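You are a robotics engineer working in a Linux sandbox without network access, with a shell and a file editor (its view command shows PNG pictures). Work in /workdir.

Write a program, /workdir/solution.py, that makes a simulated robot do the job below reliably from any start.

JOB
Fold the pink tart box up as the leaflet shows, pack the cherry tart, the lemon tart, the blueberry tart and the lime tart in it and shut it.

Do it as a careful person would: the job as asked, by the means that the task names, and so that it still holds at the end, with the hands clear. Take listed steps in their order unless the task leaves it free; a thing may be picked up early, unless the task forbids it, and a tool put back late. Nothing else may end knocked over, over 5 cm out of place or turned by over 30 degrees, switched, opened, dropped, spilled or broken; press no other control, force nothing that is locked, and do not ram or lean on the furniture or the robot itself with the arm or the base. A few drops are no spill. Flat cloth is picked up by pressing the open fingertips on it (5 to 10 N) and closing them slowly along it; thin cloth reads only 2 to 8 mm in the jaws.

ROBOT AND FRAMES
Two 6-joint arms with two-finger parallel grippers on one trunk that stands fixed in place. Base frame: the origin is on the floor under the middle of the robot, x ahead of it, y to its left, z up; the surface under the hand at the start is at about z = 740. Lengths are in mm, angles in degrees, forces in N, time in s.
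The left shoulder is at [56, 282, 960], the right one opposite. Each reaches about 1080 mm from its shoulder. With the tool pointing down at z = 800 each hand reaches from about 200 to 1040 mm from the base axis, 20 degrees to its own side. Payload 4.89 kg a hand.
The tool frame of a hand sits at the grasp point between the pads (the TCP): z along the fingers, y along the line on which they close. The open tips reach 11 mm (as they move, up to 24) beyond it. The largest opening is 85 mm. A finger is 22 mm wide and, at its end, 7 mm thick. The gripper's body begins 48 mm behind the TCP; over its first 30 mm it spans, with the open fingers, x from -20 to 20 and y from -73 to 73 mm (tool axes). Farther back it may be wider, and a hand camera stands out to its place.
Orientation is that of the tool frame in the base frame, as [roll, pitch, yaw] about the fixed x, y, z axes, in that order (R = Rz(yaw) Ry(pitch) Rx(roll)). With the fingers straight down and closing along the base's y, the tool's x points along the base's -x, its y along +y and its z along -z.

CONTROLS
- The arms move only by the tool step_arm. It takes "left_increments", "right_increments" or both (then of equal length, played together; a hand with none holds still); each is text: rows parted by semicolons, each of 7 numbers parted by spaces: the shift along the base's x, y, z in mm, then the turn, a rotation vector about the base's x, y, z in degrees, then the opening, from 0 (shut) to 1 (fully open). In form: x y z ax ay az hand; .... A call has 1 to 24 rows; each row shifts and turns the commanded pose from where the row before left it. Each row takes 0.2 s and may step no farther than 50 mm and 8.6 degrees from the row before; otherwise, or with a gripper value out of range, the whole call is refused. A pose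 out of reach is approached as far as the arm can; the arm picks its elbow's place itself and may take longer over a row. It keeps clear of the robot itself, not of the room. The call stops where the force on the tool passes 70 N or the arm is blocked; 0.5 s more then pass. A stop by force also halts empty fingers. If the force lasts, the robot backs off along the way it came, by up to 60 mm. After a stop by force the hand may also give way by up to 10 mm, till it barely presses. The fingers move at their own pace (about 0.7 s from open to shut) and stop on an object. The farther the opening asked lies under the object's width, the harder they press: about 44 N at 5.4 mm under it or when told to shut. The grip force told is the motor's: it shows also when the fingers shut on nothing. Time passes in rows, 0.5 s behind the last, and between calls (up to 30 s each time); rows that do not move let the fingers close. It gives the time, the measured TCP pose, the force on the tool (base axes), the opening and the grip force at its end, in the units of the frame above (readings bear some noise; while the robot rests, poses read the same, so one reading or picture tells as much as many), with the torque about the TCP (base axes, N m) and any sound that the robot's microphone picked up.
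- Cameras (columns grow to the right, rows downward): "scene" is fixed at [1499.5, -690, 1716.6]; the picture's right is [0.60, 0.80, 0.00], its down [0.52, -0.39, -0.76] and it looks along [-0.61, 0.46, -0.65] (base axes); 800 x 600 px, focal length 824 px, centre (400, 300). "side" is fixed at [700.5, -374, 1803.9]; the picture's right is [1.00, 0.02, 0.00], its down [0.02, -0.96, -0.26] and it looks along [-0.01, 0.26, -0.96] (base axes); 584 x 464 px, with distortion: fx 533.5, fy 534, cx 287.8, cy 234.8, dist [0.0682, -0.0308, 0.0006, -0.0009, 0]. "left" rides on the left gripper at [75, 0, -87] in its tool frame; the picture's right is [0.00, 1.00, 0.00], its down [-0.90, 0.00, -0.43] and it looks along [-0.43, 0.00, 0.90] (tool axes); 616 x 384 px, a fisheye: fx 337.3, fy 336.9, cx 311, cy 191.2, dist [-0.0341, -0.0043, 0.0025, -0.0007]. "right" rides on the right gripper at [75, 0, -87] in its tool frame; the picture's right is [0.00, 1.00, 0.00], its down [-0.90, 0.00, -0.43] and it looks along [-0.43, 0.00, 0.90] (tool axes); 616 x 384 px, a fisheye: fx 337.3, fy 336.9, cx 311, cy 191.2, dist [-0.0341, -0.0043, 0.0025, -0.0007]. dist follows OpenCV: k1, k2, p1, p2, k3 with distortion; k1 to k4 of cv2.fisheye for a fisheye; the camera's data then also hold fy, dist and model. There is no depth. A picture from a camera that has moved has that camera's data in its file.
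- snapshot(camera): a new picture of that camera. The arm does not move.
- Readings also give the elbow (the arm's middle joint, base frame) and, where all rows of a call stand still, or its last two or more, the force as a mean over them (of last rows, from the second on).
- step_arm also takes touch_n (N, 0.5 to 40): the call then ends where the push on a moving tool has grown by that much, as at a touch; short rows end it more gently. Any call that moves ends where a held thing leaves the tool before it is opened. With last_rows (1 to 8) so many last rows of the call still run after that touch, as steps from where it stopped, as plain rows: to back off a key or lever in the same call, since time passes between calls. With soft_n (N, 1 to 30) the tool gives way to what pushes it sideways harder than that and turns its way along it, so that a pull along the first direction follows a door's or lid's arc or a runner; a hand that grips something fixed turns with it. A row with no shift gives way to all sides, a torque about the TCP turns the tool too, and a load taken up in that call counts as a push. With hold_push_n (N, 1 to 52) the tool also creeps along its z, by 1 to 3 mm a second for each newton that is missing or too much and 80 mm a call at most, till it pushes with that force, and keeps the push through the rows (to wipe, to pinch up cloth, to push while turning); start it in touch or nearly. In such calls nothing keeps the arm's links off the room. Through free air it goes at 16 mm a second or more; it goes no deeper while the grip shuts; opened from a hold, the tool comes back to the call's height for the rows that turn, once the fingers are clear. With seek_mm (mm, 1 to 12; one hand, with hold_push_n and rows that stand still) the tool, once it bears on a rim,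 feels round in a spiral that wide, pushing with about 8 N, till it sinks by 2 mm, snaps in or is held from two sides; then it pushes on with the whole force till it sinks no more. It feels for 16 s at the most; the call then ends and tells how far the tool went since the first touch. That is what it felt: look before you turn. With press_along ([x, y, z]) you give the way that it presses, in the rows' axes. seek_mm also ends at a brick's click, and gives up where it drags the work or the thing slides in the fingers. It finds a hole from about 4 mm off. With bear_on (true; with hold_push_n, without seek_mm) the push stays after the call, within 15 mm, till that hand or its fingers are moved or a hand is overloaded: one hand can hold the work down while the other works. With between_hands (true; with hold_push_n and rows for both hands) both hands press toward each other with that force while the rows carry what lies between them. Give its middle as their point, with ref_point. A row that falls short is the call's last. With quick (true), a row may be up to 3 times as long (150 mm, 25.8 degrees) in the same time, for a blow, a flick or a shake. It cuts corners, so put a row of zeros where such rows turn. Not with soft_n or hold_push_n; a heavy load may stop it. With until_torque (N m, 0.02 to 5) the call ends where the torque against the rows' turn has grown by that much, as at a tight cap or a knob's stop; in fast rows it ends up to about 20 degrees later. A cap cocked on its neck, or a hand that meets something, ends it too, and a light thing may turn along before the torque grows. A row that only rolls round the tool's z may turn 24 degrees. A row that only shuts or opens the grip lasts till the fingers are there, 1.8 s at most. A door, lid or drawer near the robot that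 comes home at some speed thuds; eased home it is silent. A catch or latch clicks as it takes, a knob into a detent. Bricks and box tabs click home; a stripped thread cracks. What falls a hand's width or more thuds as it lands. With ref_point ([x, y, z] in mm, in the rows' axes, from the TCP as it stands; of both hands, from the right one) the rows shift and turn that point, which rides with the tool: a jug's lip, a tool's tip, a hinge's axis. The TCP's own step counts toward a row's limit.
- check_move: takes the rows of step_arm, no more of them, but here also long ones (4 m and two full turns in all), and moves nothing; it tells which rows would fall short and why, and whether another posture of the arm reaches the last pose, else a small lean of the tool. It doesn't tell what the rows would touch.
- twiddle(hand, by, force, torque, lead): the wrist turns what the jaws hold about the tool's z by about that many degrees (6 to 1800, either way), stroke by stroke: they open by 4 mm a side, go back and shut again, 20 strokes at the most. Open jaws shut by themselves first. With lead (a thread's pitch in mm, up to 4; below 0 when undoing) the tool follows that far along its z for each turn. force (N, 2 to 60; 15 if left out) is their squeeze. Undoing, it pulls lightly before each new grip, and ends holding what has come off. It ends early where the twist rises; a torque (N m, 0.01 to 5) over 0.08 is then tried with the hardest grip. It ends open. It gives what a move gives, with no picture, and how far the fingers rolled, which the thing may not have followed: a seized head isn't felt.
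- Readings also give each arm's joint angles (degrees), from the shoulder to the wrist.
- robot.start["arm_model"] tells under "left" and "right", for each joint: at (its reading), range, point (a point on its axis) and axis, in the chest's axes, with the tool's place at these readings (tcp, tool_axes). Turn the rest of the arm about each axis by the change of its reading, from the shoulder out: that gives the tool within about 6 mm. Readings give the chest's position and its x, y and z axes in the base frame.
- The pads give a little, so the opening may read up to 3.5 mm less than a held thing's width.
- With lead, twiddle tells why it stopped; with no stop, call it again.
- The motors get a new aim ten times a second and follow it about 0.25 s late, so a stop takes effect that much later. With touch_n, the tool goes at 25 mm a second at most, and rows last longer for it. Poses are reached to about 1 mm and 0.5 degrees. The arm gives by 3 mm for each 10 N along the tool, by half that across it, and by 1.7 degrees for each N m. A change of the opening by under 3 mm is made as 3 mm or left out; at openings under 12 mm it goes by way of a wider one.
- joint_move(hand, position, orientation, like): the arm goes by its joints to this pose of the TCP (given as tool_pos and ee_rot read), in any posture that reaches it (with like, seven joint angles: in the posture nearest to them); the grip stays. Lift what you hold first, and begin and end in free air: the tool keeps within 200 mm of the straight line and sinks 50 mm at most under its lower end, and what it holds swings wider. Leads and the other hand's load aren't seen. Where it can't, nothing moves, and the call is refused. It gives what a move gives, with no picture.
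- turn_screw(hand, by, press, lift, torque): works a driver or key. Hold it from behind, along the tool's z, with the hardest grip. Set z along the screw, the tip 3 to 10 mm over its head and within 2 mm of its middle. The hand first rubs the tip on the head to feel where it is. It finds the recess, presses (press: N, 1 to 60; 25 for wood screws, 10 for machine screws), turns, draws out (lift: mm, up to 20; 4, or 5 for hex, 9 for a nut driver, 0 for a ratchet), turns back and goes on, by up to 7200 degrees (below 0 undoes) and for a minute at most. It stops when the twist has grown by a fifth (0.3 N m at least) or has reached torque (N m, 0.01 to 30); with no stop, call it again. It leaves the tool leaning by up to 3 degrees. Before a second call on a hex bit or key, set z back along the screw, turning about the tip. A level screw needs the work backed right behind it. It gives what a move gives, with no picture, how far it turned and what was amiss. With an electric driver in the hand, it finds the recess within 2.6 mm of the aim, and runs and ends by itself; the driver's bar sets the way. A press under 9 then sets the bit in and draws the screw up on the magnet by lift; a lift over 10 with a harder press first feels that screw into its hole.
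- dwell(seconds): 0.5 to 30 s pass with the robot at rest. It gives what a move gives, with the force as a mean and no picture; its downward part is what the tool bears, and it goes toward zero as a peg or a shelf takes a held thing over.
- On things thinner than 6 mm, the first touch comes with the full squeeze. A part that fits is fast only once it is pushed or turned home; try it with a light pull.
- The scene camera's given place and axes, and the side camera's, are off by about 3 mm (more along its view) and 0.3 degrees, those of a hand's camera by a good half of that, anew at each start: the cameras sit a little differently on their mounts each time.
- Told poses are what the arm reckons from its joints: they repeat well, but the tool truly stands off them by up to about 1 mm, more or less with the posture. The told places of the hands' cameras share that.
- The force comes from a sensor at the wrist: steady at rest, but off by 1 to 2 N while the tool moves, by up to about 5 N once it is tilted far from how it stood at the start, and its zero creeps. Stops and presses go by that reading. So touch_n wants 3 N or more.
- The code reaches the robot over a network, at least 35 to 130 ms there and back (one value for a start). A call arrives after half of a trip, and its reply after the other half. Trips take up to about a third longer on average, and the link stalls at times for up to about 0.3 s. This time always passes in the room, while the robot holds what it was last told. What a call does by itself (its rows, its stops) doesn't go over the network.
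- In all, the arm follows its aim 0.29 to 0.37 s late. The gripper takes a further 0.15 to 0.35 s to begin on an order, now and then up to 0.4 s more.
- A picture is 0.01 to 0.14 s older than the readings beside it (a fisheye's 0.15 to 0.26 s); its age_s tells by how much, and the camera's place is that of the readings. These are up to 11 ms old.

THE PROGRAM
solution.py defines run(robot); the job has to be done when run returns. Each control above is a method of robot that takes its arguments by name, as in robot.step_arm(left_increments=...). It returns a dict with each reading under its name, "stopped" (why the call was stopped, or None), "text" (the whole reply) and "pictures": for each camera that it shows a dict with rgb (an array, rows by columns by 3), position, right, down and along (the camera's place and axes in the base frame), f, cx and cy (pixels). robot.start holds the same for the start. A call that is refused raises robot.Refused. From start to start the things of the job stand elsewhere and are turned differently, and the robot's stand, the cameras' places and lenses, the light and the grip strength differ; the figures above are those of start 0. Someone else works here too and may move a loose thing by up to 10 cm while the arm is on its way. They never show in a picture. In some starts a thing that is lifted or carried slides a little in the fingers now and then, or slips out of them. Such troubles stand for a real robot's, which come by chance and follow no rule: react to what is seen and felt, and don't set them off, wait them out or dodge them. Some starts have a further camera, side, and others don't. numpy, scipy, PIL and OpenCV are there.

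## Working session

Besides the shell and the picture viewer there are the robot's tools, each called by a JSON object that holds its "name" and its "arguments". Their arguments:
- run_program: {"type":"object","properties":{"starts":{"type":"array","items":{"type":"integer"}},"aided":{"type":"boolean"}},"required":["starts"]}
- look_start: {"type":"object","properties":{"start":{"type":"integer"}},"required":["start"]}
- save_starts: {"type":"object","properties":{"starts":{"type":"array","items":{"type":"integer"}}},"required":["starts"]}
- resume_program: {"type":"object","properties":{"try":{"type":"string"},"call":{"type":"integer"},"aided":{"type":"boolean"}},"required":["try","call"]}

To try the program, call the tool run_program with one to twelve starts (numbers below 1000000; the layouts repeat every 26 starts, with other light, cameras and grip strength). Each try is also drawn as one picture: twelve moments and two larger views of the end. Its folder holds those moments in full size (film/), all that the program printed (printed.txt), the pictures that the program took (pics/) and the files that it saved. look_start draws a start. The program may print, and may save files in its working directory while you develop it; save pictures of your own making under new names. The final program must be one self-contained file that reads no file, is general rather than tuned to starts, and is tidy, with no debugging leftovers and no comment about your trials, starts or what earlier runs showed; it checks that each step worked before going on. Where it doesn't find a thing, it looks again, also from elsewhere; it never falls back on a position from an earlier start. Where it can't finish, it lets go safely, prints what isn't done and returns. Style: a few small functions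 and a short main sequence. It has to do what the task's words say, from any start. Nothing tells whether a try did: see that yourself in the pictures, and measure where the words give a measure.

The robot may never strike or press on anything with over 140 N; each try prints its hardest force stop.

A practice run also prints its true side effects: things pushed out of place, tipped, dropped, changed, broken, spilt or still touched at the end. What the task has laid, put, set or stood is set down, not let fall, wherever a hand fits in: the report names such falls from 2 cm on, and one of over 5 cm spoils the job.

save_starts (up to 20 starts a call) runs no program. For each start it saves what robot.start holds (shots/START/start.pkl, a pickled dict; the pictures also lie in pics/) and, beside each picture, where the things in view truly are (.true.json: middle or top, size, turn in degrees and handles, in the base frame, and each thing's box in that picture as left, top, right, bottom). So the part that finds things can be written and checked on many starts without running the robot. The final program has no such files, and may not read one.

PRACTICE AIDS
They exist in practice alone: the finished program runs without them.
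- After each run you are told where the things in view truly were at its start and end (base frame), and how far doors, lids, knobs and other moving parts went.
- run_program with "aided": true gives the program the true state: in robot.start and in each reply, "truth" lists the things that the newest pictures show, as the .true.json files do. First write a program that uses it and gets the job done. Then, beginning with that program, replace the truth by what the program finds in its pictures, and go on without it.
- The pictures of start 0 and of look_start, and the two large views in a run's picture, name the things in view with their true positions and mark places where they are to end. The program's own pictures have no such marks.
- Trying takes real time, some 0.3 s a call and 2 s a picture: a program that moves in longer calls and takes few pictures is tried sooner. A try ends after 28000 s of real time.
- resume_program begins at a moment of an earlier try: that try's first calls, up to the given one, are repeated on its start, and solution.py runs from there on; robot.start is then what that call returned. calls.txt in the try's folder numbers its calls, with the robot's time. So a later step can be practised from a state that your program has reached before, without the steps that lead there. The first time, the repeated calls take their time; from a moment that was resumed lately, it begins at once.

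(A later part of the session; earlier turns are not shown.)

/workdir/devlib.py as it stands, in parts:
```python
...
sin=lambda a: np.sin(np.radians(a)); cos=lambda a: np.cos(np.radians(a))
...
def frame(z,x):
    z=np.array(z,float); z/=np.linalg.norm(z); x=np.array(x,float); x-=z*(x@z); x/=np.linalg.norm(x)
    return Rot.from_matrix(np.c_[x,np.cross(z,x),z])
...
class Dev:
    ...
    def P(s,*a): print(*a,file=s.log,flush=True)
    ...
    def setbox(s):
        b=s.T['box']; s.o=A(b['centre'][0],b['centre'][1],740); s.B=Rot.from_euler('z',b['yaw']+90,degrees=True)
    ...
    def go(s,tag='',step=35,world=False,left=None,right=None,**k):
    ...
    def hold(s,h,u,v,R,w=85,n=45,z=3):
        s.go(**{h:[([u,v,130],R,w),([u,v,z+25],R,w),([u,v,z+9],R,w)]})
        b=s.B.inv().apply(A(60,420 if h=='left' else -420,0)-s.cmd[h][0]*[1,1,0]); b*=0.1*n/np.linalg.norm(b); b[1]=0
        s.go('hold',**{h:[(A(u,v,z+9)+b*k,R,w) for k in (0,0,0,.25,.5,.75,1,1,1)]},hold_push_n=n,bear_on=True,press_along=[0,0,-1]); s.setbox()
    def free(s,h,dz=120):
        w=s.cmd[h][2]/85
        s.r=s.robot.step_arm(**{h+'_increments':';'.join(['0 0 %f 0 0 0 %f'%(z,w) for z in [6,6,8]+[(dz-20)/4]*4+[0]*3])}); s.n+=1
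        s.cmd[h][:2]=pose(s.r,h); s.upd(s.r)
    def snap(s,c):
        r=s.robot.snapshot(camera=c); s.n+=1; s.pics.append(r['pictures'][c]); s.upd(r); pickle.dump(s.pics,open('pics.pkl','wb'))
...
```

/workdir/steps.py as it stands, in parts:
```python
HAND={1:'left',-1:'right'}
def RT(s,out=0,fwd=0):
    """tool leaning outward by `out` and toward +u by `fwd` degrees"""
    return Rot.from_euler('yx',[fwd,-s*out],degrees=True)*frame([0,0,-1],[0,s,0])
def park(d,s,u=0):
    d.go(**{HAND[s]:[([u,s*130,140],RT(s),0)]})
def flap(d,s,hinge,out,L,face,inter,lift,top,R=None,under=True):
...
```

{"name": "resume_program", "arguments": {"try": "027_start13", "call": 91, "aided": true}}

```text
start 13: the program ran to its end; ended at 230 s after 15 calls; force stops 0; side effects: tart box is still touched; picture: runs/028_start13/film.png
truly, at the start (base frame, mm): pink tart box middle [590.0, -87.0, 741.0], turned -91.0 degrees; cherry tart middle [318.0, -133.0, 750.0], turned -30.0 degrees; pink tart box inside top [592.0, -87.0, 743.0], turned -91.0 degrees; lemon tart middle [339.0, 32.0, 750.0], turned -57.0 degrees; blueberry tart middle [1019.0, -149.0, 750.0], turned -27.0 degrees; lime tart middle [1024.0, 45.0, 750.0], turned -154.0 degrees; box leaflet middle [700.0, 241.0, 873.0], turned -3.0 degrees; pink tart box left side middle [592.0, 20.0, 741.0], turned to -0.0 degrees (shut 90.0, open 0.0); pink tart box left back ear middle [704.0, 18.0, 741.0], turned to 0.0 degrees (shut 90.0, open 0.0); pink tart box left front ear middle [480.0, 22.0, 741.0], turned to -0.0 degrees (shut 90.0, open 0.0); pink tart box right side middle [588.0, -194.0, 741.0], turned to -0.0 degrees (shut 90.0, open 0.0); pink tart box right front ear middle [476.0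, -192.0, 741.0], turned to -0.0 degrees (shut 90.0, open 0.0); pink tart box right back ear middle [700.0, -196.0, 741.0], turned to 0.0 degrees (shut 90.0, open 0.0); pink tart box front wall middle [478.0, -85.0, 741.0], turned to -0.0 degrees (shut 90.0, open 0.0); pink tart box left lid wing middle [815.0, 5.0, 741.0], turned to 0.0 degrees (shut 90.0, open 0.0); pink tart box back wall middle [702.0, -89.0, 741.0], turned to -0.0 degrees (shut 90.0, open 0.0)
truly, at the end (base frame, mm): pink tart box middle [585.0, -140.0, 741.0], turned -94.0 degrees; cherry tart middle [318.0, -133.0, 750.0], turned -30.0 degrees; pink tart box inside top [586.0, -140.0, 743.0], turned -94.0 degrees; lemon tart middle [339.0, 32.0, 750.0], turned -57.0 degrees; blueberry tart middle [1019.0, -149.0, 750.0], turned -27.0 degrees; lime tart middle [1024.0, 45.0, 750.0], turned -154.0 degrees; pink tart box left side middle [590.0, -59.0, 767.0], turned to 89.2 degrees (shut 90.0, open 0.0); pink tart box wall top middle [501.0, -135.0, 793.0], turned to 89.3 degrees (shut 90.0, open 0.0); pink tart box left back ear middle [678.0, -93.0, 767.0], turned to 76.2 degrees (shut 90.0, open 0.0); pink tart box inner wall middle [505.0, -135.0, 767.0], turned to 89.9 degrees (shut 90.0, open 0.0); pink tart box front wall middle [498.0, -134.0, 767.0], turned to 89.4 degrees (shut 90.0, open 0.0); pink tart box right front ear middle [498.0, -187.0, 767.0], turned to 89.6 degrees (shut 90.0, open 0.0); pink tart box back wall middle [697.0, -148.0, 741.0], turned to 0.0 degrees (shut 90.0, open 0.0); pink tart box right back ear middle [671.0, -201.0, 767.0], turned to 76.3 degrees (shut 90.0, open 0.0); pink tart box right side middle [579.0, -222.0, 767.0], turned to 89.2 degrees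 (shut 90.0, open 0.0); pink tart box lid middle [803.0, -156.0, 742.0], turned to -0.0 degrees (shut 90.0, open 0.0)
truly, parts that move: pink tart box left side turns from 90 (shut) to 0 (open) degrees: -0 at the start, -0 to 90.1 on the way, 89.2 at the end; pink tart box left back ear turns from 90 (shut) to 0 (open) degrees: 0 at the start, 0 to 76.2 on the way, 76.2 at the end; pink tart box left front ear turns from 90 (shut) to 0 (open) degrees: -0 at the start, -0 to 91.5 on the way, 89.6 at the end; pink tart box right side turns from 90 (shut) to 0 (open) degrees: -0 at the start, -0 to 90 on the way, 89.2 at the end; pink tart box right front ear turns from 90 (shut) to 0 (open) degrees: -0 at the start, -0 to 90.6 on the way, 89.6 at the end; pink tart box right back ear turns from 90 (shut) to 0 (open) degrees: 0 at the start, 0 to 76.3 on the way, 76.3 at the end; pink tart box front wall turns from 90 (shut) to 0 (open) degrees: -0 at the start, -0 to 90.5 on the way, 89.4 at the end; pink tart box left lid wing turns from 90 (shut) to 0 (open) degrees: 0 at the start, 0 to 0 on the way, 0 at the end
```

```bash
cd /workdir && ./L | cut -c1-330
```

```text
/workdir/runs/028_start13
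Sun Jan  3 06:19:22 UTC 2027
93 push r[-69.9 -4.4 10.7] w0/17 F[27 3 2] | 0 0 1 -92 0 fw=90 iw=108 ls=90 wt=72
94 push r[-70.4 -4.2 10.7] w0/17 F[31 3 2] | -1 -0 1 -92 0 fw=90 iw=107 ls=89 wt=73
95 push r[-72.3 -3.8 10.9] w0/17 F[34 5 1] | -2 -0 1 -93 0 fw=90 iw=106 ls=89 wt=74
96 push r[-74.0 -3.3 10.6] w0/16 F[36 7 0] | -4 -1 1 -93 0 fw=90 iw=106 ls=89 wt=75
97 push r[-75.9 -3.2 10.7] w0/17 F[38 9 0] | -6 -1 1 -94 0 fw=90 iw=105 ls=89 wt=75
98 rel r[-59.6 -3.9 70.3] w0/17 F[0 -1 0] | -5 -1 1 -94 0 fw=90 iw=102 ls=89 wt=77
100 top r[-82.4 -2.6 54.7] w0/17 F[1 -0 3] | 1 0 1 -94 0 fw=90 iw=101 ls=89 wt=78
101 top r[-82.4 -2.5 54.2] w0/15 F[2 -1 10] | 1 0 1 -94 0 fw=90 iw=98 ls=89 wt=81 heard: click, click ('heard', 'click, click')
102 top r[-81.9 -2.7 53.9] w0/11 F[-1 -2 19] | 1 1 1 -94 0 fw=90 iw=98 ls=89 wt=82
103 top r[-80.8 -2.3 53.3] w0/11 F[-2 -5 33] | 1 1 1 -94 0 fw=90 iw=90 ls=89 wt=89
104 up r[-83.4 -3.0 80.1] w0/17 F[-0 -0 0] | 1 1 1 -94 0 fw=89 iw=90 ls=89 wt=89
106 dwell l[37.3 45.1 3.2] w0/11 F[-15 -2 50] r[-83.4 -3.0 80.2] w0/17 F[-0 -0 -0] | 2 1 1 -94 0 fw=89 iw=90 ls=89 wt=89
{'name': 'pink tart box inner wall', 'centre': [505.0, -135.0, 767.0], 'handles': [[505.0, -135.0, 750.0]], 'moves': 'turns', 'axis': [0.07, 1.0, 0.0], 'pivot': [504.0, -135.0, 793.0], 'now': 89.9, 'shut_open': [90.0, 0.0]}
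{'name': 'pink tart box wall top', 'centre': [501.0, -135.0, 793.0], 'moves': 'turns', 'axis': [0.07, 1.0, 0.0], 'pivot': [498.0, -134.0, 793.0], 'now': 89.3, 'shut_open': [90.0, 0.0]}
```

```bash
cd /workdir
cat >> steps.py <<'E'
def crease(d,s,hinge,out,L,top,R=None,inter=7):
    h=HAND[s]
    p,z=flap(d,s,hinge,out,L,11,inter,42,top,R=R)
    d.go('a90',**{h:[p((L-1)*cos(a)+1.5*sin(a),z+1.5+(L-1)*(sin(a)-sin(14))) for a in np.linspace(14,90,12)]})
    r=0.76*L
    d.go('top',**{h:[p(r*cos(a)+1.5*sin(a),z+1.5+r*sin(a)-1.5*cos(a)) for a in [*np.linspace(95,top,9),top,top]]})
    d.go('rel',**{h:[p(r*cos(a)+2*sin(a),z+3+r*sin(a)) for a in np.linspace(top,90,5)]+[p(30,r),p(38,60),p(38,90)]},step=10)
E
cat > exp.py <<'E'
def run(robot):
    d=Dev(robot); d.n=106
    d.show=('llw','rlw','lf','l','bw','f')
    d.snap('right'); d.setbox()
    d.free('left'); d.go(left=[([220,60,160],RT(1),0)],right=[([220,-130,160],RT(-1),0)]); d.snap('right'); d.setbox(); d.P(sorted(d.T))
    d.hold('left',220,45,RT(1,10)); crease(d,-1,(232,-76.7),(0,-1),44.3,188); park(d,-1,220); d.free('left'); park(d,1,220)
    d.hold('right',220,-40,RT(-1,10)); crease(d,1,(232,76.7),(0,1),44.3,188); park(d,1,220); d.free('right'); park(d,-1,220)
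    d.hold('left',190,30,RT(1,10)); R=frame([0,0,-1],[-1,0,0]); d.go(right=[([350,-100,140],R,0)]); crease(d,-1,(300.3,-15),(1,0),44.7,108,R=R); d.snap('scene')
E
cat devlib.py steps.py exp.py > solution.py
```

```text
(no output)
```

{"name": "resume_program", "arguments": {"try": "028_start13", "call": 106, "aided": true}}

```text
start 13: the program ran to its end; ended at 347 s after 49 calls; force stops 1, the hardest at 73 N; side effects: tart box lid is still touched; picture: runs/029_start13/film.png
truly, at the start (base frame, mm): pink tart box middle [590.0, -87.0, 741.0], turned -91.0 degrees; cherry tart middle [318.0, -133.0, 750.0], turned -30.0 degrees; pink tart box inside top [592.0, -87.0, 743.0], turned -91.0 degrees; lemon tart middle [339.0, 32.0, 750.0], turned -57.0 degrees; blueberry tart middle [1019.0, -149.0, 750.0], turned -27.0 degrees; lime tart middle [1024.0, 45.0, 750.0], turned -154.0 degrees; box leaflet middle [700.0, 241.0, 873.0], turned -3.0 degrees; pink tart box left side middle [592.0, 20.0, 741.0], turned to -0.0 degrees (shut 90.0, open 0.0); pink tart box left back ear middle [704.0, 18.0, 741.0], turned to 0.0 degrees (shut 90.0, open 0.0); pink tart box left front ear middle [480.0, 22.0, 741.0], turned to -0.0 degrees (shut 90.0, open 0.0); pink tart box right side middle [588.0, -194.0, 741.0], turned to -0.0 degrees (shut 90.0, open 0.0); pink tart box right front ear middle [476.0, -192.0, 741.0], turned to -0.0 degrees (shut 90.0, open 0.0); pink tart box right back ear middle [700.0, -196.0, 741.0], turned to 0.0 degrees (shut 90.0, open 0.0); pink tart box front wall middle [478.0, -85.0, 741.0], turned to -0.0 degrees (shut 90.0, open 0.0); pink tart box left lid wing middle [815.0, 5.0, 741.0], turned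 to 0.0 degrees (shut 90.0, open 0.0); pink tart box back wall middle [702.0, -89.0, 741.0], turned to -0.0 degrees (shut 90.0, open 0.0)
truly, at the end (base frame, mm): pink tart box middle [587.0, -138.0, 742.0], turned -94.0 degrees; cherry tart middle [318.0, -133.0, 750.0], turned -30.0 degrees; pink tart box inside top [588.0, -138.0, 743.0], turned -94.0 degrees; lemon tart middle [339.0, 32.0, 750.0], turned -57.0 degrees; blueberry tart middle [1019.0, -149.0, 750.0], turned -27.0 degrees; lime tart middle [1024.0, 45.0, 750.0], turned -154.0 degrees; pink tart box lid middle [805.0, -154.0, 741.0], turned to 0.1 degrees (shut 90.0, open 0.0); pink tart box left lid wing middle [814.0, -78.0, 761.0], turned to 92.8 degrees (shut 90.0, open 0.0); pink tart box back wall middle [699.0, -146.0, 741.0], turned to -0.1 degrees (shut 90.0, open 0.0); pink tart box left back ear middle [680.0, -90.0, 767.0], turned to 76.2 degrees (shut 90.0, open 0.0); pink tart box right back ear middle [672.0, -198.0, 767.0], turned to 76.3 degrees (shut 90.0, open 0.0); pink tart box right lid wing middle [802.0, -251.0, 742.0], turned to 0.3 degrees (shut 90.0, open 0.0); pink tart box lid flap middle [907.0, -161.0, 742.0], turned to 0.1 degrees (shut 90.0, open 0.0); pink tart box left side middle [593.0, -56.0, 767.0], turned to 89.1 degrees (shut 90.0, open 0.0); pink tart box right side middle [581.0, -219.0, 767.0], turned to 90.3 degrees (shut 90.0, open 0.0); pink tart box inner wall middle [507.0, -132.0, 767.0], turned to 90.0 degrees (shut 90.0, open 0.0)
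truly, parts that move: pink tart box left side turns from 90 (shut) to 0 (open) degrees: -0 at the start, -0 to 89.5 on the way, 89.1 at the end; pink tart box left back ear turns from 90 (shut) to 0 (open) degrees: 0 at the start, 0 to 76.2 on the way, 76.2 at the end; pink tart box left front ear turns from 90 (shut) to 0 (open) degrees: -0 at the start, -0 to -0 on the way, -0 at the end; pink tart box right side turns from 90 (shut) to 0 (open) degrees: -0 at the start, -0 to 90.5 on the way, 90.3 at the end; pink tart box right front ear turns from 90 (shut) to 0 (open) degrees: -0 at the start, -0 to 90.6 on the way, 89.6 at the end; pink tart box right back ear turns from 90 (shut) to 0 (open) degrees: 0 at the start, 0 to 76.3 on the way, 76.3 at the end; pink tart box front wall turns from 90 (shut) to 0 (open) degrees: -0 at the start, -0 to 90.5 on the way, 89.4 at the end; pink tart box left lid wing turns from 90 (shut) to 0 (open) degrees: 0 at the start, 0 to 172 on the way, 92.8 at the end
```

```bash
cd /workdir && ./L | cut -c1-330
```

```text
/workdir/runs/029_start13
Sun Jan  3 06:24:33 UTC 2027
['back wall', 'blueberry tart', 'box', 'cherry tart', 'front wall', 'inner wall', 'inside', 'left back ear', 'left lid wing', 'left side', 'lemon tart', 'lid', 'lid flap', 'lime tart', 'right back ear', 'right front ear', 'right lid wing', 'right side', 'wall top']
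112 hold l[212.4 45.4 3.1] w86/2 F[-3 3 46] | 0 0 2 -94 0 
114 stops so far: 1, the hardest at 73 N
114 touch r[114.4 -86.8 3.2] w0/17 F[0 -1 2] | 0 0 2 -94 0  stopped in row 3 (right hand): the force on the tool passed its limit at 73 N (the readings are from
116 in r[233.0 -124.9 4.0] w0/17 F[-0 -1 1] | 0 0 2 -94 0 
edge off -6.6
117 in r[232.8 -118.2 4.4] w0/16 F[-0 -1 1] | 0 0 2 -94 0 
edge off -6.7
118 in r[233.1 -111.8 4.4] w0/17 F[0 -1 0] | 0 0 2 -94 0 
edge off -6.4
119 lift r[233.3 -95.6 28.6] w0/17 F[-0 -1 0] | 0 0 2 -94 0 
120 under r[233.0 -114.4 5.0] w0/17 F[0 -0 0] | 0 0 2 -94 0 
121 a90 r[233.3 -69.5 38.4] w0/17 F[-1 -1 1] | 0 0 2 -94 0 
122 top r[234.4 -35.3 6.2] w0/17 F[-0 -10 9] | 1 0 2 -94 0 
123 rel r[232.8 -106.2 90.7] w0/17 F[0 -1 -0] | 1 0 2 -94 0 
128 hold r[219.8 -40.2 3.7] w86/2 F[-4 -2 44] | 1 0 2 -94 0 
130 touch l[232.1 139.0 -1.3] w0/16 F[0 -0 1] | 0 0 2 -94 0 
132 in l[231.5 130.4 -0.9] w0/11 F[-1 12 2] | 0 0 2 -94 0 
edge off -1.1
133 lift l[232.4 120.6 26.7] w0/12 F[-2 17 7] | 0 0 2 -94 0 llw=40
134 under l[231.8 132.7 0.4] w0/15 F[-0 0 0] | 0 0 2 -94 0 llw=16
135 a90 l[232.1 89.5 34.9] w0/11 F[1 5 2] | 0 0 2 -94 0 llw=89
136 top l[231.9 53.0 6.0] w0/11 F[-4 2 14] | 0 0 2 -94 0 llw=172
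137 rel l[232.0 125.2 90.0] w0/16 F[0 0 -0] | 0 0 2 -94 0 llw=93
142 hold l[189.3 30.5 2.9] w86/1 F[-3 2 44] | 0 0 2 -94 0 llw=93
145 touch r[358.5 -36.1 110.8] w0/16 F[-0 -1 0] | 0 0 2 -94 0 llw=93
147 in r[346.5 -36.4 140.1] w0/15 F[0 -1 0] | 0 0 2 -94 0 llw=93
edge off -9.0
148 in r[337.7 -36.4 139.3] w0/16 F[0 -1 1] | 0 0 2 -94 0 llw=93
edge off -8.8
149 in r[329.5 -36.1 139.8] w0/15 F[0 -1 1] | 0 0 2 -94 0 llw=93
edge off -8.2
150 lift r[311.3 -36.3 164.8] w0/15 F[0 -1 0] | 0 0 2 -94 0 llw=93
151 under r[330.4 -36.4 141.2] w0/15 F[0 -1 0] | 0 0 2 -94 0 llw=93
152 a90 r[285.0 -35.8 174.2] w0/16 F[1 -1 1] | 0 0 2 -94 0 llw=93
153 top r[274.5 -36.0 174.4] w0/15 F[1 -1 1] | 0 0 2 -94 0 llw=93
154 rel r[321.2 -36.7 118.3] w0/15 F[-0 -1 0] | 0 0 2 -94 0 llw=93
```

```bash
cd /workdir && sed -n 107,116p runs/029_start13/calls.txt | tr '\n' ';'; sed -n 141,148p runs/029_start13/calls.txt | tr '\n' ';'; cat > exp.py <<'E'
def run(robot):
    d=Dev(robot); d.n=106
    sa=robot.step_arm
    class Rb:
        def __getattr__(s,k): return getattr(robot,k)
        def step_arm(s,**k):
            r=sa(**k); d.P('   ',[l[:260] for l in r['text'].split('\n') if not l.startswith(('t:','left_','right_','chest','left joints','right joints'))],[(h,r[h+'_tool_pos'],d.cmd[h][0].round(),r[h+'_joint angles']) for h in('left','right') if h+'_increments' in k]); return r
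    d.robot=Rb()
    d.show=('llw','rlw','lf','l','bw','f')
    d.snap('right'); d.setbox()
    d.free('left'); d.go(left=[([220,60,160],RT(1),0)],right=[([220,-130,160],RT(-1),0)]); d.snap('right'); d.setbox()
    d.hold('left',220,45,RT(1,10)); d.go(right=[([232,-139,120],RT(-1),0),([232,-139,70],RT(-1),0)])
E
cat devlib.py steps.py exp.py > solution.py
```

```text
107 230.6 s snapshot;108 233.3 s step_arm;109 236.2 s step_arm;110 236.3 s snapshot;111 238.3 s step_arm;112 240.8 s step_arm;113 242.7 s step_arm;114 243.8 s step_arm;115 245.6 s step_arm;116 247.7 s step_arm;141 311.4 s step_arm;142 314.0 s step_arm;143 317.9 s step_arm;144 319.6 s step_arm;145 322.3 s step_arm;146 323.4 s step_arm;147 325.6 s step_arm;148 327.5 s step_arm;
```

{"name": "resume_program", "arguments": {"try": "028_start13", "call": 106, "aided": true}}

```text
start 13: the program ran to its end; ended at 243 s after 7 calls; force stops 0; side effects: tart box lid is still touched; picture: runs/030_start13/film.png
truly, at the start (base frame, mm): pink tart box middle [590.0, -87.0, 741.0], turned -91.0 degrees; cherry tart middle [318.0, -133.0, 750.0], turned -30.0 degrees; pink tart box inside top [592.0, -87.0, 743.0], turned -91.0 degrees; lemon tart middle [339.0, 32.0, 750.0], turned -57.0 degrees; blueberry tart middle [1019.0, -149.0, 750.0], turned -27.0 degrees; lime tart middle [1024.0, 45.0, 750.0], turned -154.0 degrees; box leaflet middle [700.0, 241.0, 873.0], turned -3.0 degrees; pink tart box left side middle [592.0, 20.0, 741.0], turned to -0.0 degrees (shut 90.0, open 0.0); pink tart box left back ear middle [704.0, 18.0, 741.0], turned to 0.0 degrees (shut 90.0, open 0.0); pink tart box left front ear middle [480.0, 22.0, 741.0], turned to -0.0 degrees (shut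 90.0, open 0.0); pink tart box right side middle [588.0, -194.0, 741.0], turned to -0.0 degrees (shut 90.0, open 0.0); pink tart box right front ear middle [476.0, -192.0, 741.0], turned to -0.0 degrees (shut 90.0, open 0.0); pink tart box right back ear middle [700.0, -196.0, 741.0], turned to 0.0 degrees (shut 90.0, open 0.0); pink tart box front wall middle [478.0, -85.0, 741.0], turned to -0.0 degrees (shut 90.0, open 0.0); pink tart box left lid wing middle [815.0, 5.0, 741.0], turned to 0.0 degrees (shut 90.0, open 0.0); pink tart box back wall middle [702.0, -89.0, 741.0], turned to -0.0 degrees (shut 90.0, open 0.0)
truly, at the end (base frame, mm): pink tart box middle [586.0, -138.0, 742.0], turned -94.0 degrees; cherry tart middle [318.0, -133.0, 750.0], turned -30.0 degrees; pink tart box inside top [588.0, -138.0, 743.0], turned -94.0 degrees; lemon tart middle [339.0, 32.0, 750.0], turned -57.0 degrees; blueberry tart middle [1019.0, -149.0, 750.0], turned -27.0 degrees; lime tart middle [1024.0, 45.0, 750.0], turned -154.0 degrees; pink tart box lid middle [805.0, -154.0, 741.0], turned to 0.1 degrees (shut 90.0, open 0.0); pink tart box left lid wing middle [815.0, -57.0, 742.0], turned to 0.3 degrees (shut 90.0, open 0.0); pink tart box right back ear middle [672.0, -198.0, 767.0], turned to 76.3 degrees (shut 90.0, open 0.0); pink tart box back wall middle [698.0, -146.0, 741.0], turned to -0.1 degrees (shut 90.0, open 0.0); pink tart box right side middle [580.0, -220.0, 767.0], turned to 89.2 degrees (shut 90.0, open 0.0); pink tart box lid flap middle [907.0, -161.0, 741.0], turned to 0.1 degrees (shut 90.0, open 0.0); pink tart box left back ear middle [679.0, -90.0, 767.0], turned to 76.2 degrees (shut 90.0, open 0.0); pink tart box right lid wing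 middle [801.0, -250.0, 741.0], turned to 0.0 degrees (shut 90.0, open 0.0); pink tart box left side middle [592.0, -56.0, 767.0], turned to 89.2 degrees (shut 90.0, open 0.0); pink tart box inner wall middle [506.0, -132.0, 767.0], turned to 89.9 degrees (shut 90.0, open 0.0)
truly, parts that move: pink tart box left side turns from 90 (shut) to 0 (open) degrees: -0 at the start, -0 to 89.2 on the way, 89.2 at the end; pink tart box left back ear turns from 90 (shut) to 0 (open) degrees: 0 at the start, 0 to 76.2 on the way, 76.2 at the end; pink tart box left front ear turns from 90 (shut) to 0 (open) degrees: -0 at the start, -0 to -0 on the way, -0 at the end; pink tart box right side turns from 90 (shut) to 0 (open) degrees: -0 at the start, -0 to 89.2 on the way, 89.2 at the end; pink tart box right front ear turns from 90 (shut) to 0 (open) degrees: -0 at the start, -0 to -0 on the way, -0 at the end; pink tart box right back ear turns from 90 (shut) to 0 (open) degrees: 0 at the start, 0 to 76.3 on the way, 76.3 at the end; pink tart box front wall turns from 90 (shut) to 0 (open) degrees: -0 at the start, -0 to 89.4 on the way, 89.4 at the end; pink tart box left lid wing turns from 90 (shut) to 0 (open) degrees: 0 at the start, 0 to 0.3 on the way, 0.3 at the end
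```

```bash
cd /workdir && ./L | cut -c1-530
```

```text
/workdir/runs/030_start13
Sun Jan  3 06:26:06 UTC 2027
    [] [('left', [624.0, -90.1, 862.4], array([623., -94., 767.]), [29.2, 40.8, 0.0, 78.1, 123.8, 81.3, -60.3])]
    ['left hand out of reach, approached as far as the arm can: row 6 (row 6: joint 3 at its end (1 is at the shoulder); short by 8.0 mm and 0.0 degrees)'] [('left', [801.6, -94.7, 921.9], array([809., -95., 924.]), [26.1, 73.0, 0.0, 5.3, 78.8, 89.5, -67.9]), ('right', [677.1, -226.8, 892.1], array([ 795., -285.,  924.]), [5.5, 27.6, 0.0, 93.4, 121.0, 90.0, -80.6])]
    [] [('left', [801.2, -105.9, 760.9], array([ 809., -107.,  763.]), [24.2, 70.4, 0.0, 35.8, 109.9, 80.1, -69.4])]
    [] [('left', [800.8, -105.8, 753.4], array([ 805., -106.,  763.]), [24.3, 71.0, 0.0, 35.9, 110.7, 80.4, -69.3])]
112 hold l[212.1 45.2 2.9] w86/2 F[-3 3 46] | 0 0 2 -94 0 
    [] [('right', [689.2, -234.5, 803.0], array([ 808., -293.,  834.]), [4.6, 36.0, 0.0, 95.5, 131.4, 90.0, -81.4])]
```

```bash
cd /workdir && cat devlib.py && echo ------- && cat steps.py && echo ------- && cat exp.py && echo ------ && cat exp_nudge.py
```

```text
import numpy as np, pickle, json
from scipy.spatial.transform import Rotation as Rot
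A=lambda *a: np.array(a,float)
sin=lambda a: np.sin(np.radians(a)); cos=lambda a: np.cos(np.radians(a))
def pose(r,h): return np.array(r[h+'_tool_pos'],float), Rot.from_euler('xyz',r[h+'_ee_rot'],degrees=True)
def frame(z,x):
    z=np.array(z,float); z/=np.linalg.norm(z); x=np.array(x,float); x-=z*(x@z); x/=np.linalg.norm(x)
    return Rot.from_matrix(np.c_[x,np.cross(z,x),z])
def tipz(w): return 11+np.sqrt(57.5**2-(w/2-5.7)**2)-44
class Dev:
    def __init__(s,robot):
        s.robot=robot; s.r=robot.start; s.log=open('log.txt','w'); s.pics=[]; s.n=0
        s.cmd={h:[*pose(s.r,h),min(85,s.r[h+'_gripper_width'])] for h in('left','right')}
        s.T={}; s.upd(s.r); s.setbox()
    def P(s,*a): print(*a,file=s.log,flush=True)
    def upd(s,r):
        s.fresh=set()
        for t in r.get('truth',[]):
            n=t['name'].replace('pink tart box','').strip() or 'box'; s.T[n]=t; s.fresh.add(n)
    def setbox(s):
        b=s.T['box']; s.o=A(b['centre'][0],b['centre'][1],740); s.B=Rot.from_euler('z',b['yaw']+90,degrees=True)
    def W(s,tip,R,w):
        R=s.B*R; return s.o+s.B.apply(tip)-R.apply([0,0,tipz(w)]),R,w
    def tip(s,h):
        p,R=pose(s.r,h); return s.B.inv().apply(p+R.apply([0,0,tipz(s.r[h+'_gripper_width'])])-s.o)
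    def rows(s,h,wps,step):
        out=[]
        for p,R,w in wps:
            p0,R0,w0=s.cmd[h]
            d=p-p0; a=(R*R0.inv()).as_rotvec(degrees=True)
            n=int(max(1,np.ceil(np.linalg.norm(d)/step),np.ceil(np.linalg.norm(a)/8)))
            for i in range(n): out.append([*(d/n),*(a/n),(w0+(w-w0)*(i+1)/n)/85])
            s.cmd[h]=[p,R,w]
        return out
    def go(s,tag='',step=35,world=False,left=None,right=None,**k):
        rs={h:s.rows(h,[(np.array(x[0],float),x[1],x[2]) if world else s.W(*x) for x in w],step) for h,w in(('left',left),('right',right)) if w}
        n=max(map(len,rs.values()))
        for h in rs: rs[h]+=[[0]*6+[rs[h][-1][6]]]*(n-len(rs[h]))
        for i in range(0,n,24):
            s.r=s.robot.step_arm(**{h+'_increments':';'.join(' '.join('%.4f'%v for v in r) for r in rs[h][i:i+24]) for h in rs},**k); s.n+=1
            if s.r['stopped']:
                for h in rs: s.cmd[h][:2]=pose(s.r,h)
                break
        s.upd(s.r); s.report(tag,rs)
        return s.r['stopped']
    def dwell(s,t=0.5,tag='dwell',hs=('left','right')):
        s.r=s.robot.dwell(seconds=t); s.n+=1; s.upd(s.r); s.report(tag,hs)
    def report(s,tag,hs):
        for l in s.r['text'].split('\n'):
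            if l.startswith(('stops so','hardest')) and l not in s.seen: s.seen.add(l); s.P(s.n,l)
        if not tag and not s.r['stopped']: return
        ab=lambda n:''.join(x[0] for x in n.split())
        f=lambda v,k=0:' '.join('%.*f'%(k,x) for x in v)
        b=s.T['box']
        s.P(s.n,tag,*[f"{h[0]}[{f(s.tip(h),1)}] w{s.r[h+'_gripper_width']:.0f}/{s.r[h+'_finger_force']:.0f} F[{f(s.B.inv().apply(s.r[h+'_contact_force']))}]" for h in hs],
            '|',f(s.B.inv().apply(A(*b['centre'])-s.o)),'%d %d'%(b['yaw'],b['tilt']),' '.join(f"{ab(n)}={t['now']:.0f}" for n,t in sorted(s.T.items()) if 'now' in t and n in s.fresh and abs(t['now'])>1.5 and (not s.show or ab(n) in s.show)),
            *[l[:100] for l in s.r['text'].split('\n') if not l.startswith(('t:','left_','right_','chest','left joints','right joints','stops so','hardest')) and ('as was asked' not in l or 'click' in l)],*[(k,s.r[k]) for k in s.r if 'sound' in k or 'hear' in k])
    show=(); seen=set()
    def hold(s,h,u,v,R,w=85,n=45,z=3):
        s.go(**{h:[([u,v,130],R,w),([u,v,z+25],R,w),([u,v,z+9],R,w)]})
        b=s.B.inv().apply(A(60,420 if h=='left' else -420,0)-s.cmd[h][0]*[1,1,0]); b*=0.1*n/np.linalg.norm(b); b[1]=0
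        s.go('hold',**{h:[(A(u,v,z+9)+b*k,R,w) for k in (0,0,0,.25,.5,.75,1,1,1)]},hold_push_n=n,bear_on=True,press_along=[0,0,-1]); s.setbox()
    def free(s,h,dz=120):
        w=s.cmd[h][2]/85
        s.r=s.robot.step_arm(**{h+'_increments':';'.join(['0 0 %f 0 0 0 %f'%(z,w) for z in [6,6,8]+[(dz-20)/4]*4+[0]*3])}); s.n+=1
        s.cmd[h][:2]=pose(s.r,h); s.upd(s.r)
    def snap(s,c):
        r=s.robot.snapshot(camera=c); s.n+=1; s.pics.append(r['pictures'][c]); s.upd(r); pickle.dump(s.pics,open('pics.pkl','wb'))
def pad(pt,R,w,toward):
    """tip-centre waypoint that puts the inner tip edge of the finger lying toward `toward` at pt"""
    y=R.apply([0,1,0]); y=y*np.sign(y@np.array(toward,float))
    return (np.array(pt,float)-y*w/2,R,w)
-------
HAND={1:'left',-1:'right'}
def RT(s,out=0,fwd=0):
    """tool leaning outward by `out` and toward +u by `fwd` degrees"""
    return Rot.from_euler('yx',[fwd,-s*out],degrees=True)*frame([0,0,-1],[0,s,0])
def park(d,s,u=0):
    d.go(**{HAND[s]:[([u,s*130,140],RT(s),0)]})
def flap(d,s,hinge,out,L,face,inter,lift,top,R=None,under=True):
    h=HAND[s]; R=R or RT(s); hinge=A(*hinge,0); out=A(*out,0)
    p=lambda r,z:(hinge+out*(r+face)+[0,0,z],R,0)
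    d.go(**{h:[p(L+7,120),p(L+7,20),p(L+7,6)]})
    d.go('touch',**{h:[p(L+7,-8)]},step=1.5,touch_n=3); z=d.tip(h)[2]+0.2
    d.go(**{h:[p(L+7,z+0.3),p(L+3,z+0.3)]})
    for k in range(3):
        d.go('in',**{h:[p(L-inter,z)]*4},step=3); N=d.B.inv().apply(d.r[h+'_contact_force'])@out
        e=(d.tip(h)-hinge)@out-face-L+0.5
        hinge=hinge+out*e; d.P('edge off',round(e,1))
        if N>1.2*inter: break
    d.go('lift',**{h:[p((L-inter)*cos(a),z+(L-inter)*sin(a)) for a in [*np.linspace(0,lift,11)[1:],lift,lift]]})
    z=max(z,-0.5)
    d.go('under',**{h:[p(L+9,z+(L-inter)*sin(lift))]+under*[p(L+9,z+8),p(L+9,z+1.5),p(L+5,z+1.5),p(L+2,z+1.5)]},step=8)
    return p,z
def side(d,s,top=137):
    L=51.7;h=HAND[s]
    p,z=flap(d,s,(0,s*81.3),(0,s),L,11,8,40,top)
    d.go('a90',**{h:[p((L-1)*cos(a)+1.5*sin(a),z+1.5+(L-1)*(sin(a)-sin(14))) for a in np.linspace(14,90,12)]})
    d.go('top',**{h:[p(40*cos(a)+1.5*sin(a),z+1.5+40*sin(a)-1.5*cos(a)) for a in [*np.linspace(95,top,6),top,top]]})
    d.go('rel',**{h:[p(-25,33),p(0,42),p(28,42),p(35,60),p(35,90)]},step=10)
def ear(d,s,e,top=158,th=85,a0=-35):
    h=HAND[s]; R=RT(s,5)
    e2=A(0,s*cos(th),sin(th)); n=A(0,-s*sin(th),cos(th)); U=A(e,0,0)
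    def p(a,hh=26,r=38):
        off=1.5+11*abs(cos(a))+7*abs(sin(a))
        return (A(e*83.3,s*81.3,1.5)+hh*e2+r*(cos(a)*U+sin(a)*n)-off*(-sin(a)*U+cos(a)*n),R,0)
    d.go(**{h:[p(a0,90),p(a0,40),p(a0)]})
    d.go('ear90',**{h:[p(a) for a in np.linspace(a0,90,12)]})
    d.go('eartop',**{h:[p(a) for a in np.linspace(100,top,6)]})
    d.go('earrel',**{h:[p(a) for a in np.linspace(top,60,6)]+[p(60,95)]})
    if e<0: d.go('nudge',**{h:[([0,s*125,95],R,0),([0,s*125,38],R,0),([0,s*93,38],R,0),([0,s*93,38],R,0),([0,s*112,38],R,0),([0,s*112,95],R,0)]},step=12)
def ratchet(d,s,edge,out,L,strokes,R):
    h=HAND[s]; out=A(*out,0); hinge=A(*edge,0)-L*out
    p=lambda r,z:(hinge+out*(r+11)+[0,0,z],R,0)
    d.go(**{h:[p(L+7,120),p(L+7,20),p(L+7,6)]})
    d.go('touch',**{h:[p(L+7,-8)]},step=1.5,touch_n=3); z=d.tip(h)[2]+0.2
    for inter,lift in strokes:
        d.go('lift',**{h:[p(L+7,z+0.3),p(L+3,z+0.3),p(L,z)]+[p(L-inter,z)]*3+[p((L-inter)*cos(a),z+(L-inter)*sin(a)) for a in [*np.linspace(0,lift,2+lift//6)[1:],lift,lift]]},step=8)
        d.go('off',**{h:[p(L*cos(a)+6,z+L*sin(a)) for a in np.linspace(lift,0,4)[:-1]]+[p(L+7,z+3)]},step=8)
    return z
def front(d,s):
    h=HAND[s]; v=s*3
    d.show=('fw','wt','iw','rs','ls','rfe','lfe')
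    z=ratchet(d,s,(-193,v),(-1,0),55.5,((5,10),(3.5,78)),frame([0,0,-1],[-1,0,0]))
    D=lambda a:A(-cos(a),0,sin(a))
    c=lambda al,ph,r:A(-86.8,v,z+1.5)+50.7*D(al)+r*D(al+ph)+2*D(al+ph-90)
    def p(pt,l):
        return (pt+5.5*D(-l),RT(s,0,-l),0)
    d.go('under',**{h:[p(A(-200,v,20),0),p(A(-178,v,z+10),30)]},step=12)
    d.go('edge',**{h:[p(c(0,ph,55)-27*D(60),30) for ph in (40,50,60)]},step=6)
    for aa in ((10,20,30),(40,50,60),(70,80,91)):
        d.go('a%d'%aa[-1],**{h:[p(c(a,60,28),30-a/3) for a in aa]},step=8)
    for ph in (75,90,100):
        d.go('roll%d'%ph,**{h:[p(c(91,ph,28),-(ph-60)/4)]*3},step=5)
    d.snap(h)
    q=c(91,100,28)-[3,0,0]
    d.go('open',**{h:[pad(q,RT(s,0,10),w,[1,0,0]) for w in [*range(4,37,4),36,36]]})
    d.go('lean',**{h:[pad(q,RT(s,0,-l),36,[1,0,0]) for l in (-5,0,5,10,15)]})
    for ph in (105,120,135,150,165,175,180,185):
        l=np.interp(ph,[120,170],[15,0]); t=A(-86.8+6.3,v,z+52.2)+24*D(90+ph)+1.5*D(ph)
        d.go('pinch%d'%ph,**{h:[pad(t,RT(s,0,-l),(t[0]+88.3)/cos(l),[1,0,0])]*3},step=4)
    d.snap(h)
def crease(d,s,hinge,out,L,top,R=None,inter=7):
    h=HAND[s]
    p,z=flap(d,s,hinge,out,L,11,inter,42,top,R=R)
    d.go('a90',**{h:[p((L-1)*cos(a)+1.5*sin(a),z+1.5+(L-1)*(sin(a)-sin(14))) for a in np.linspace(14,90,12)]})
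    r=0.76*L
    d.go('top',**{h:[p(r*cos(a)+1.5*sin(a),z+1.5+r*sin(a)-1.5*cos(a)) for a in [*np.linspace(95,top,9),top,top]]})
    d.go('rel',**{h:[p(r*cos(a)+2*sin(a),z+3+r*sin(a)) for a in np.linspace(top,90,5)]+[p(30,r),p(38,60),p(38,90)]},step=10)
-------
def run(robot):
    d=Dev(robot); d.n=106
    sa=robot.step_arm
    class Rb:
        def __getattr__(s,k): return getattr(robot,k)
        def step_arm(s,**k):
            r=sa(**k); d.P('   ',[l[:260] for l in r['text'].split('\n') if not l.startswith(('t:','left_','right_','chest','left joints','right joints'))],[(h,r[h+'_tool_pos'],d.cmd[h][0].round(),r[h+'_joint angles']) for h in('left','right') if h+'_increments' in k]); return r
    d.robot=Rb()
    d.show=('llw','rlw','lf','l','bw','f')
    d.snap('right'); d.setbox()
    d.free('left'); d.go(left=[([220,60,160],RT(1),0)],right=[([220,-130,160],RT(-1),0)]); d.snap('right'); d.setbox()
    d.hold('left',220,45,RT(1,10)); d.go(right=[([232,-139,120],RT(-1),0),([232,-139,70],RT(-1),0)])
------
def run(robot):
    d=Dev(robot); d.n=69; s=-1; h='right'; v=-3; z=0
    d.show=('fw','wt','iw','rs','ls','rfe','lfe')
    d.snap('right')
    d.go('press',right=[([-68,v,62],RT(s,0,-8),0)]*3,step=4)
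    d.free('left'); 
    R=RT(1); d.go(left=[([60,125,100],R,0),([60,125,40],R,0)]); d.go('nl',left=[([60,92,40],R,0)]*3,step=6); d.go('',left=[([60,110,42],R,0),([60,110,100],R,0)])
    R=RT(1,25); d.go(left=[([60,-125,90],R,0),([60,-125,40],R,0)]); d.go('nr',left=[([60,-98,40],R,0)]*3,step=6); d.go('',left=[([60,-115,42],R,0),([60,-115,100],R,0)])
    d.hold('left',35,45,RT(1,10),w=30)
    for u,zz,l in ((-66,57,0),(-63,52,0),(-61,47,0),(-60,42,0),(-59,36,3),(-59,31,6),(-61,27,9),(-63,24,12),(-66,22,12),(-69,21,12),(-72,20,12),(-75,20,12),(-78,20,12)):
        if d.go('roll',right=[([u,v,zz],RT(s,0,l),0)]*3,step=4) or d.r['right_contact_force'][2]>40: break
    d.go('rel',right=[([-55,v,25],RT(s,0,5),0),([-55,-40,120],RT(s),0)]); d.snap(h); d.snap('scene'); d.dwell()
```

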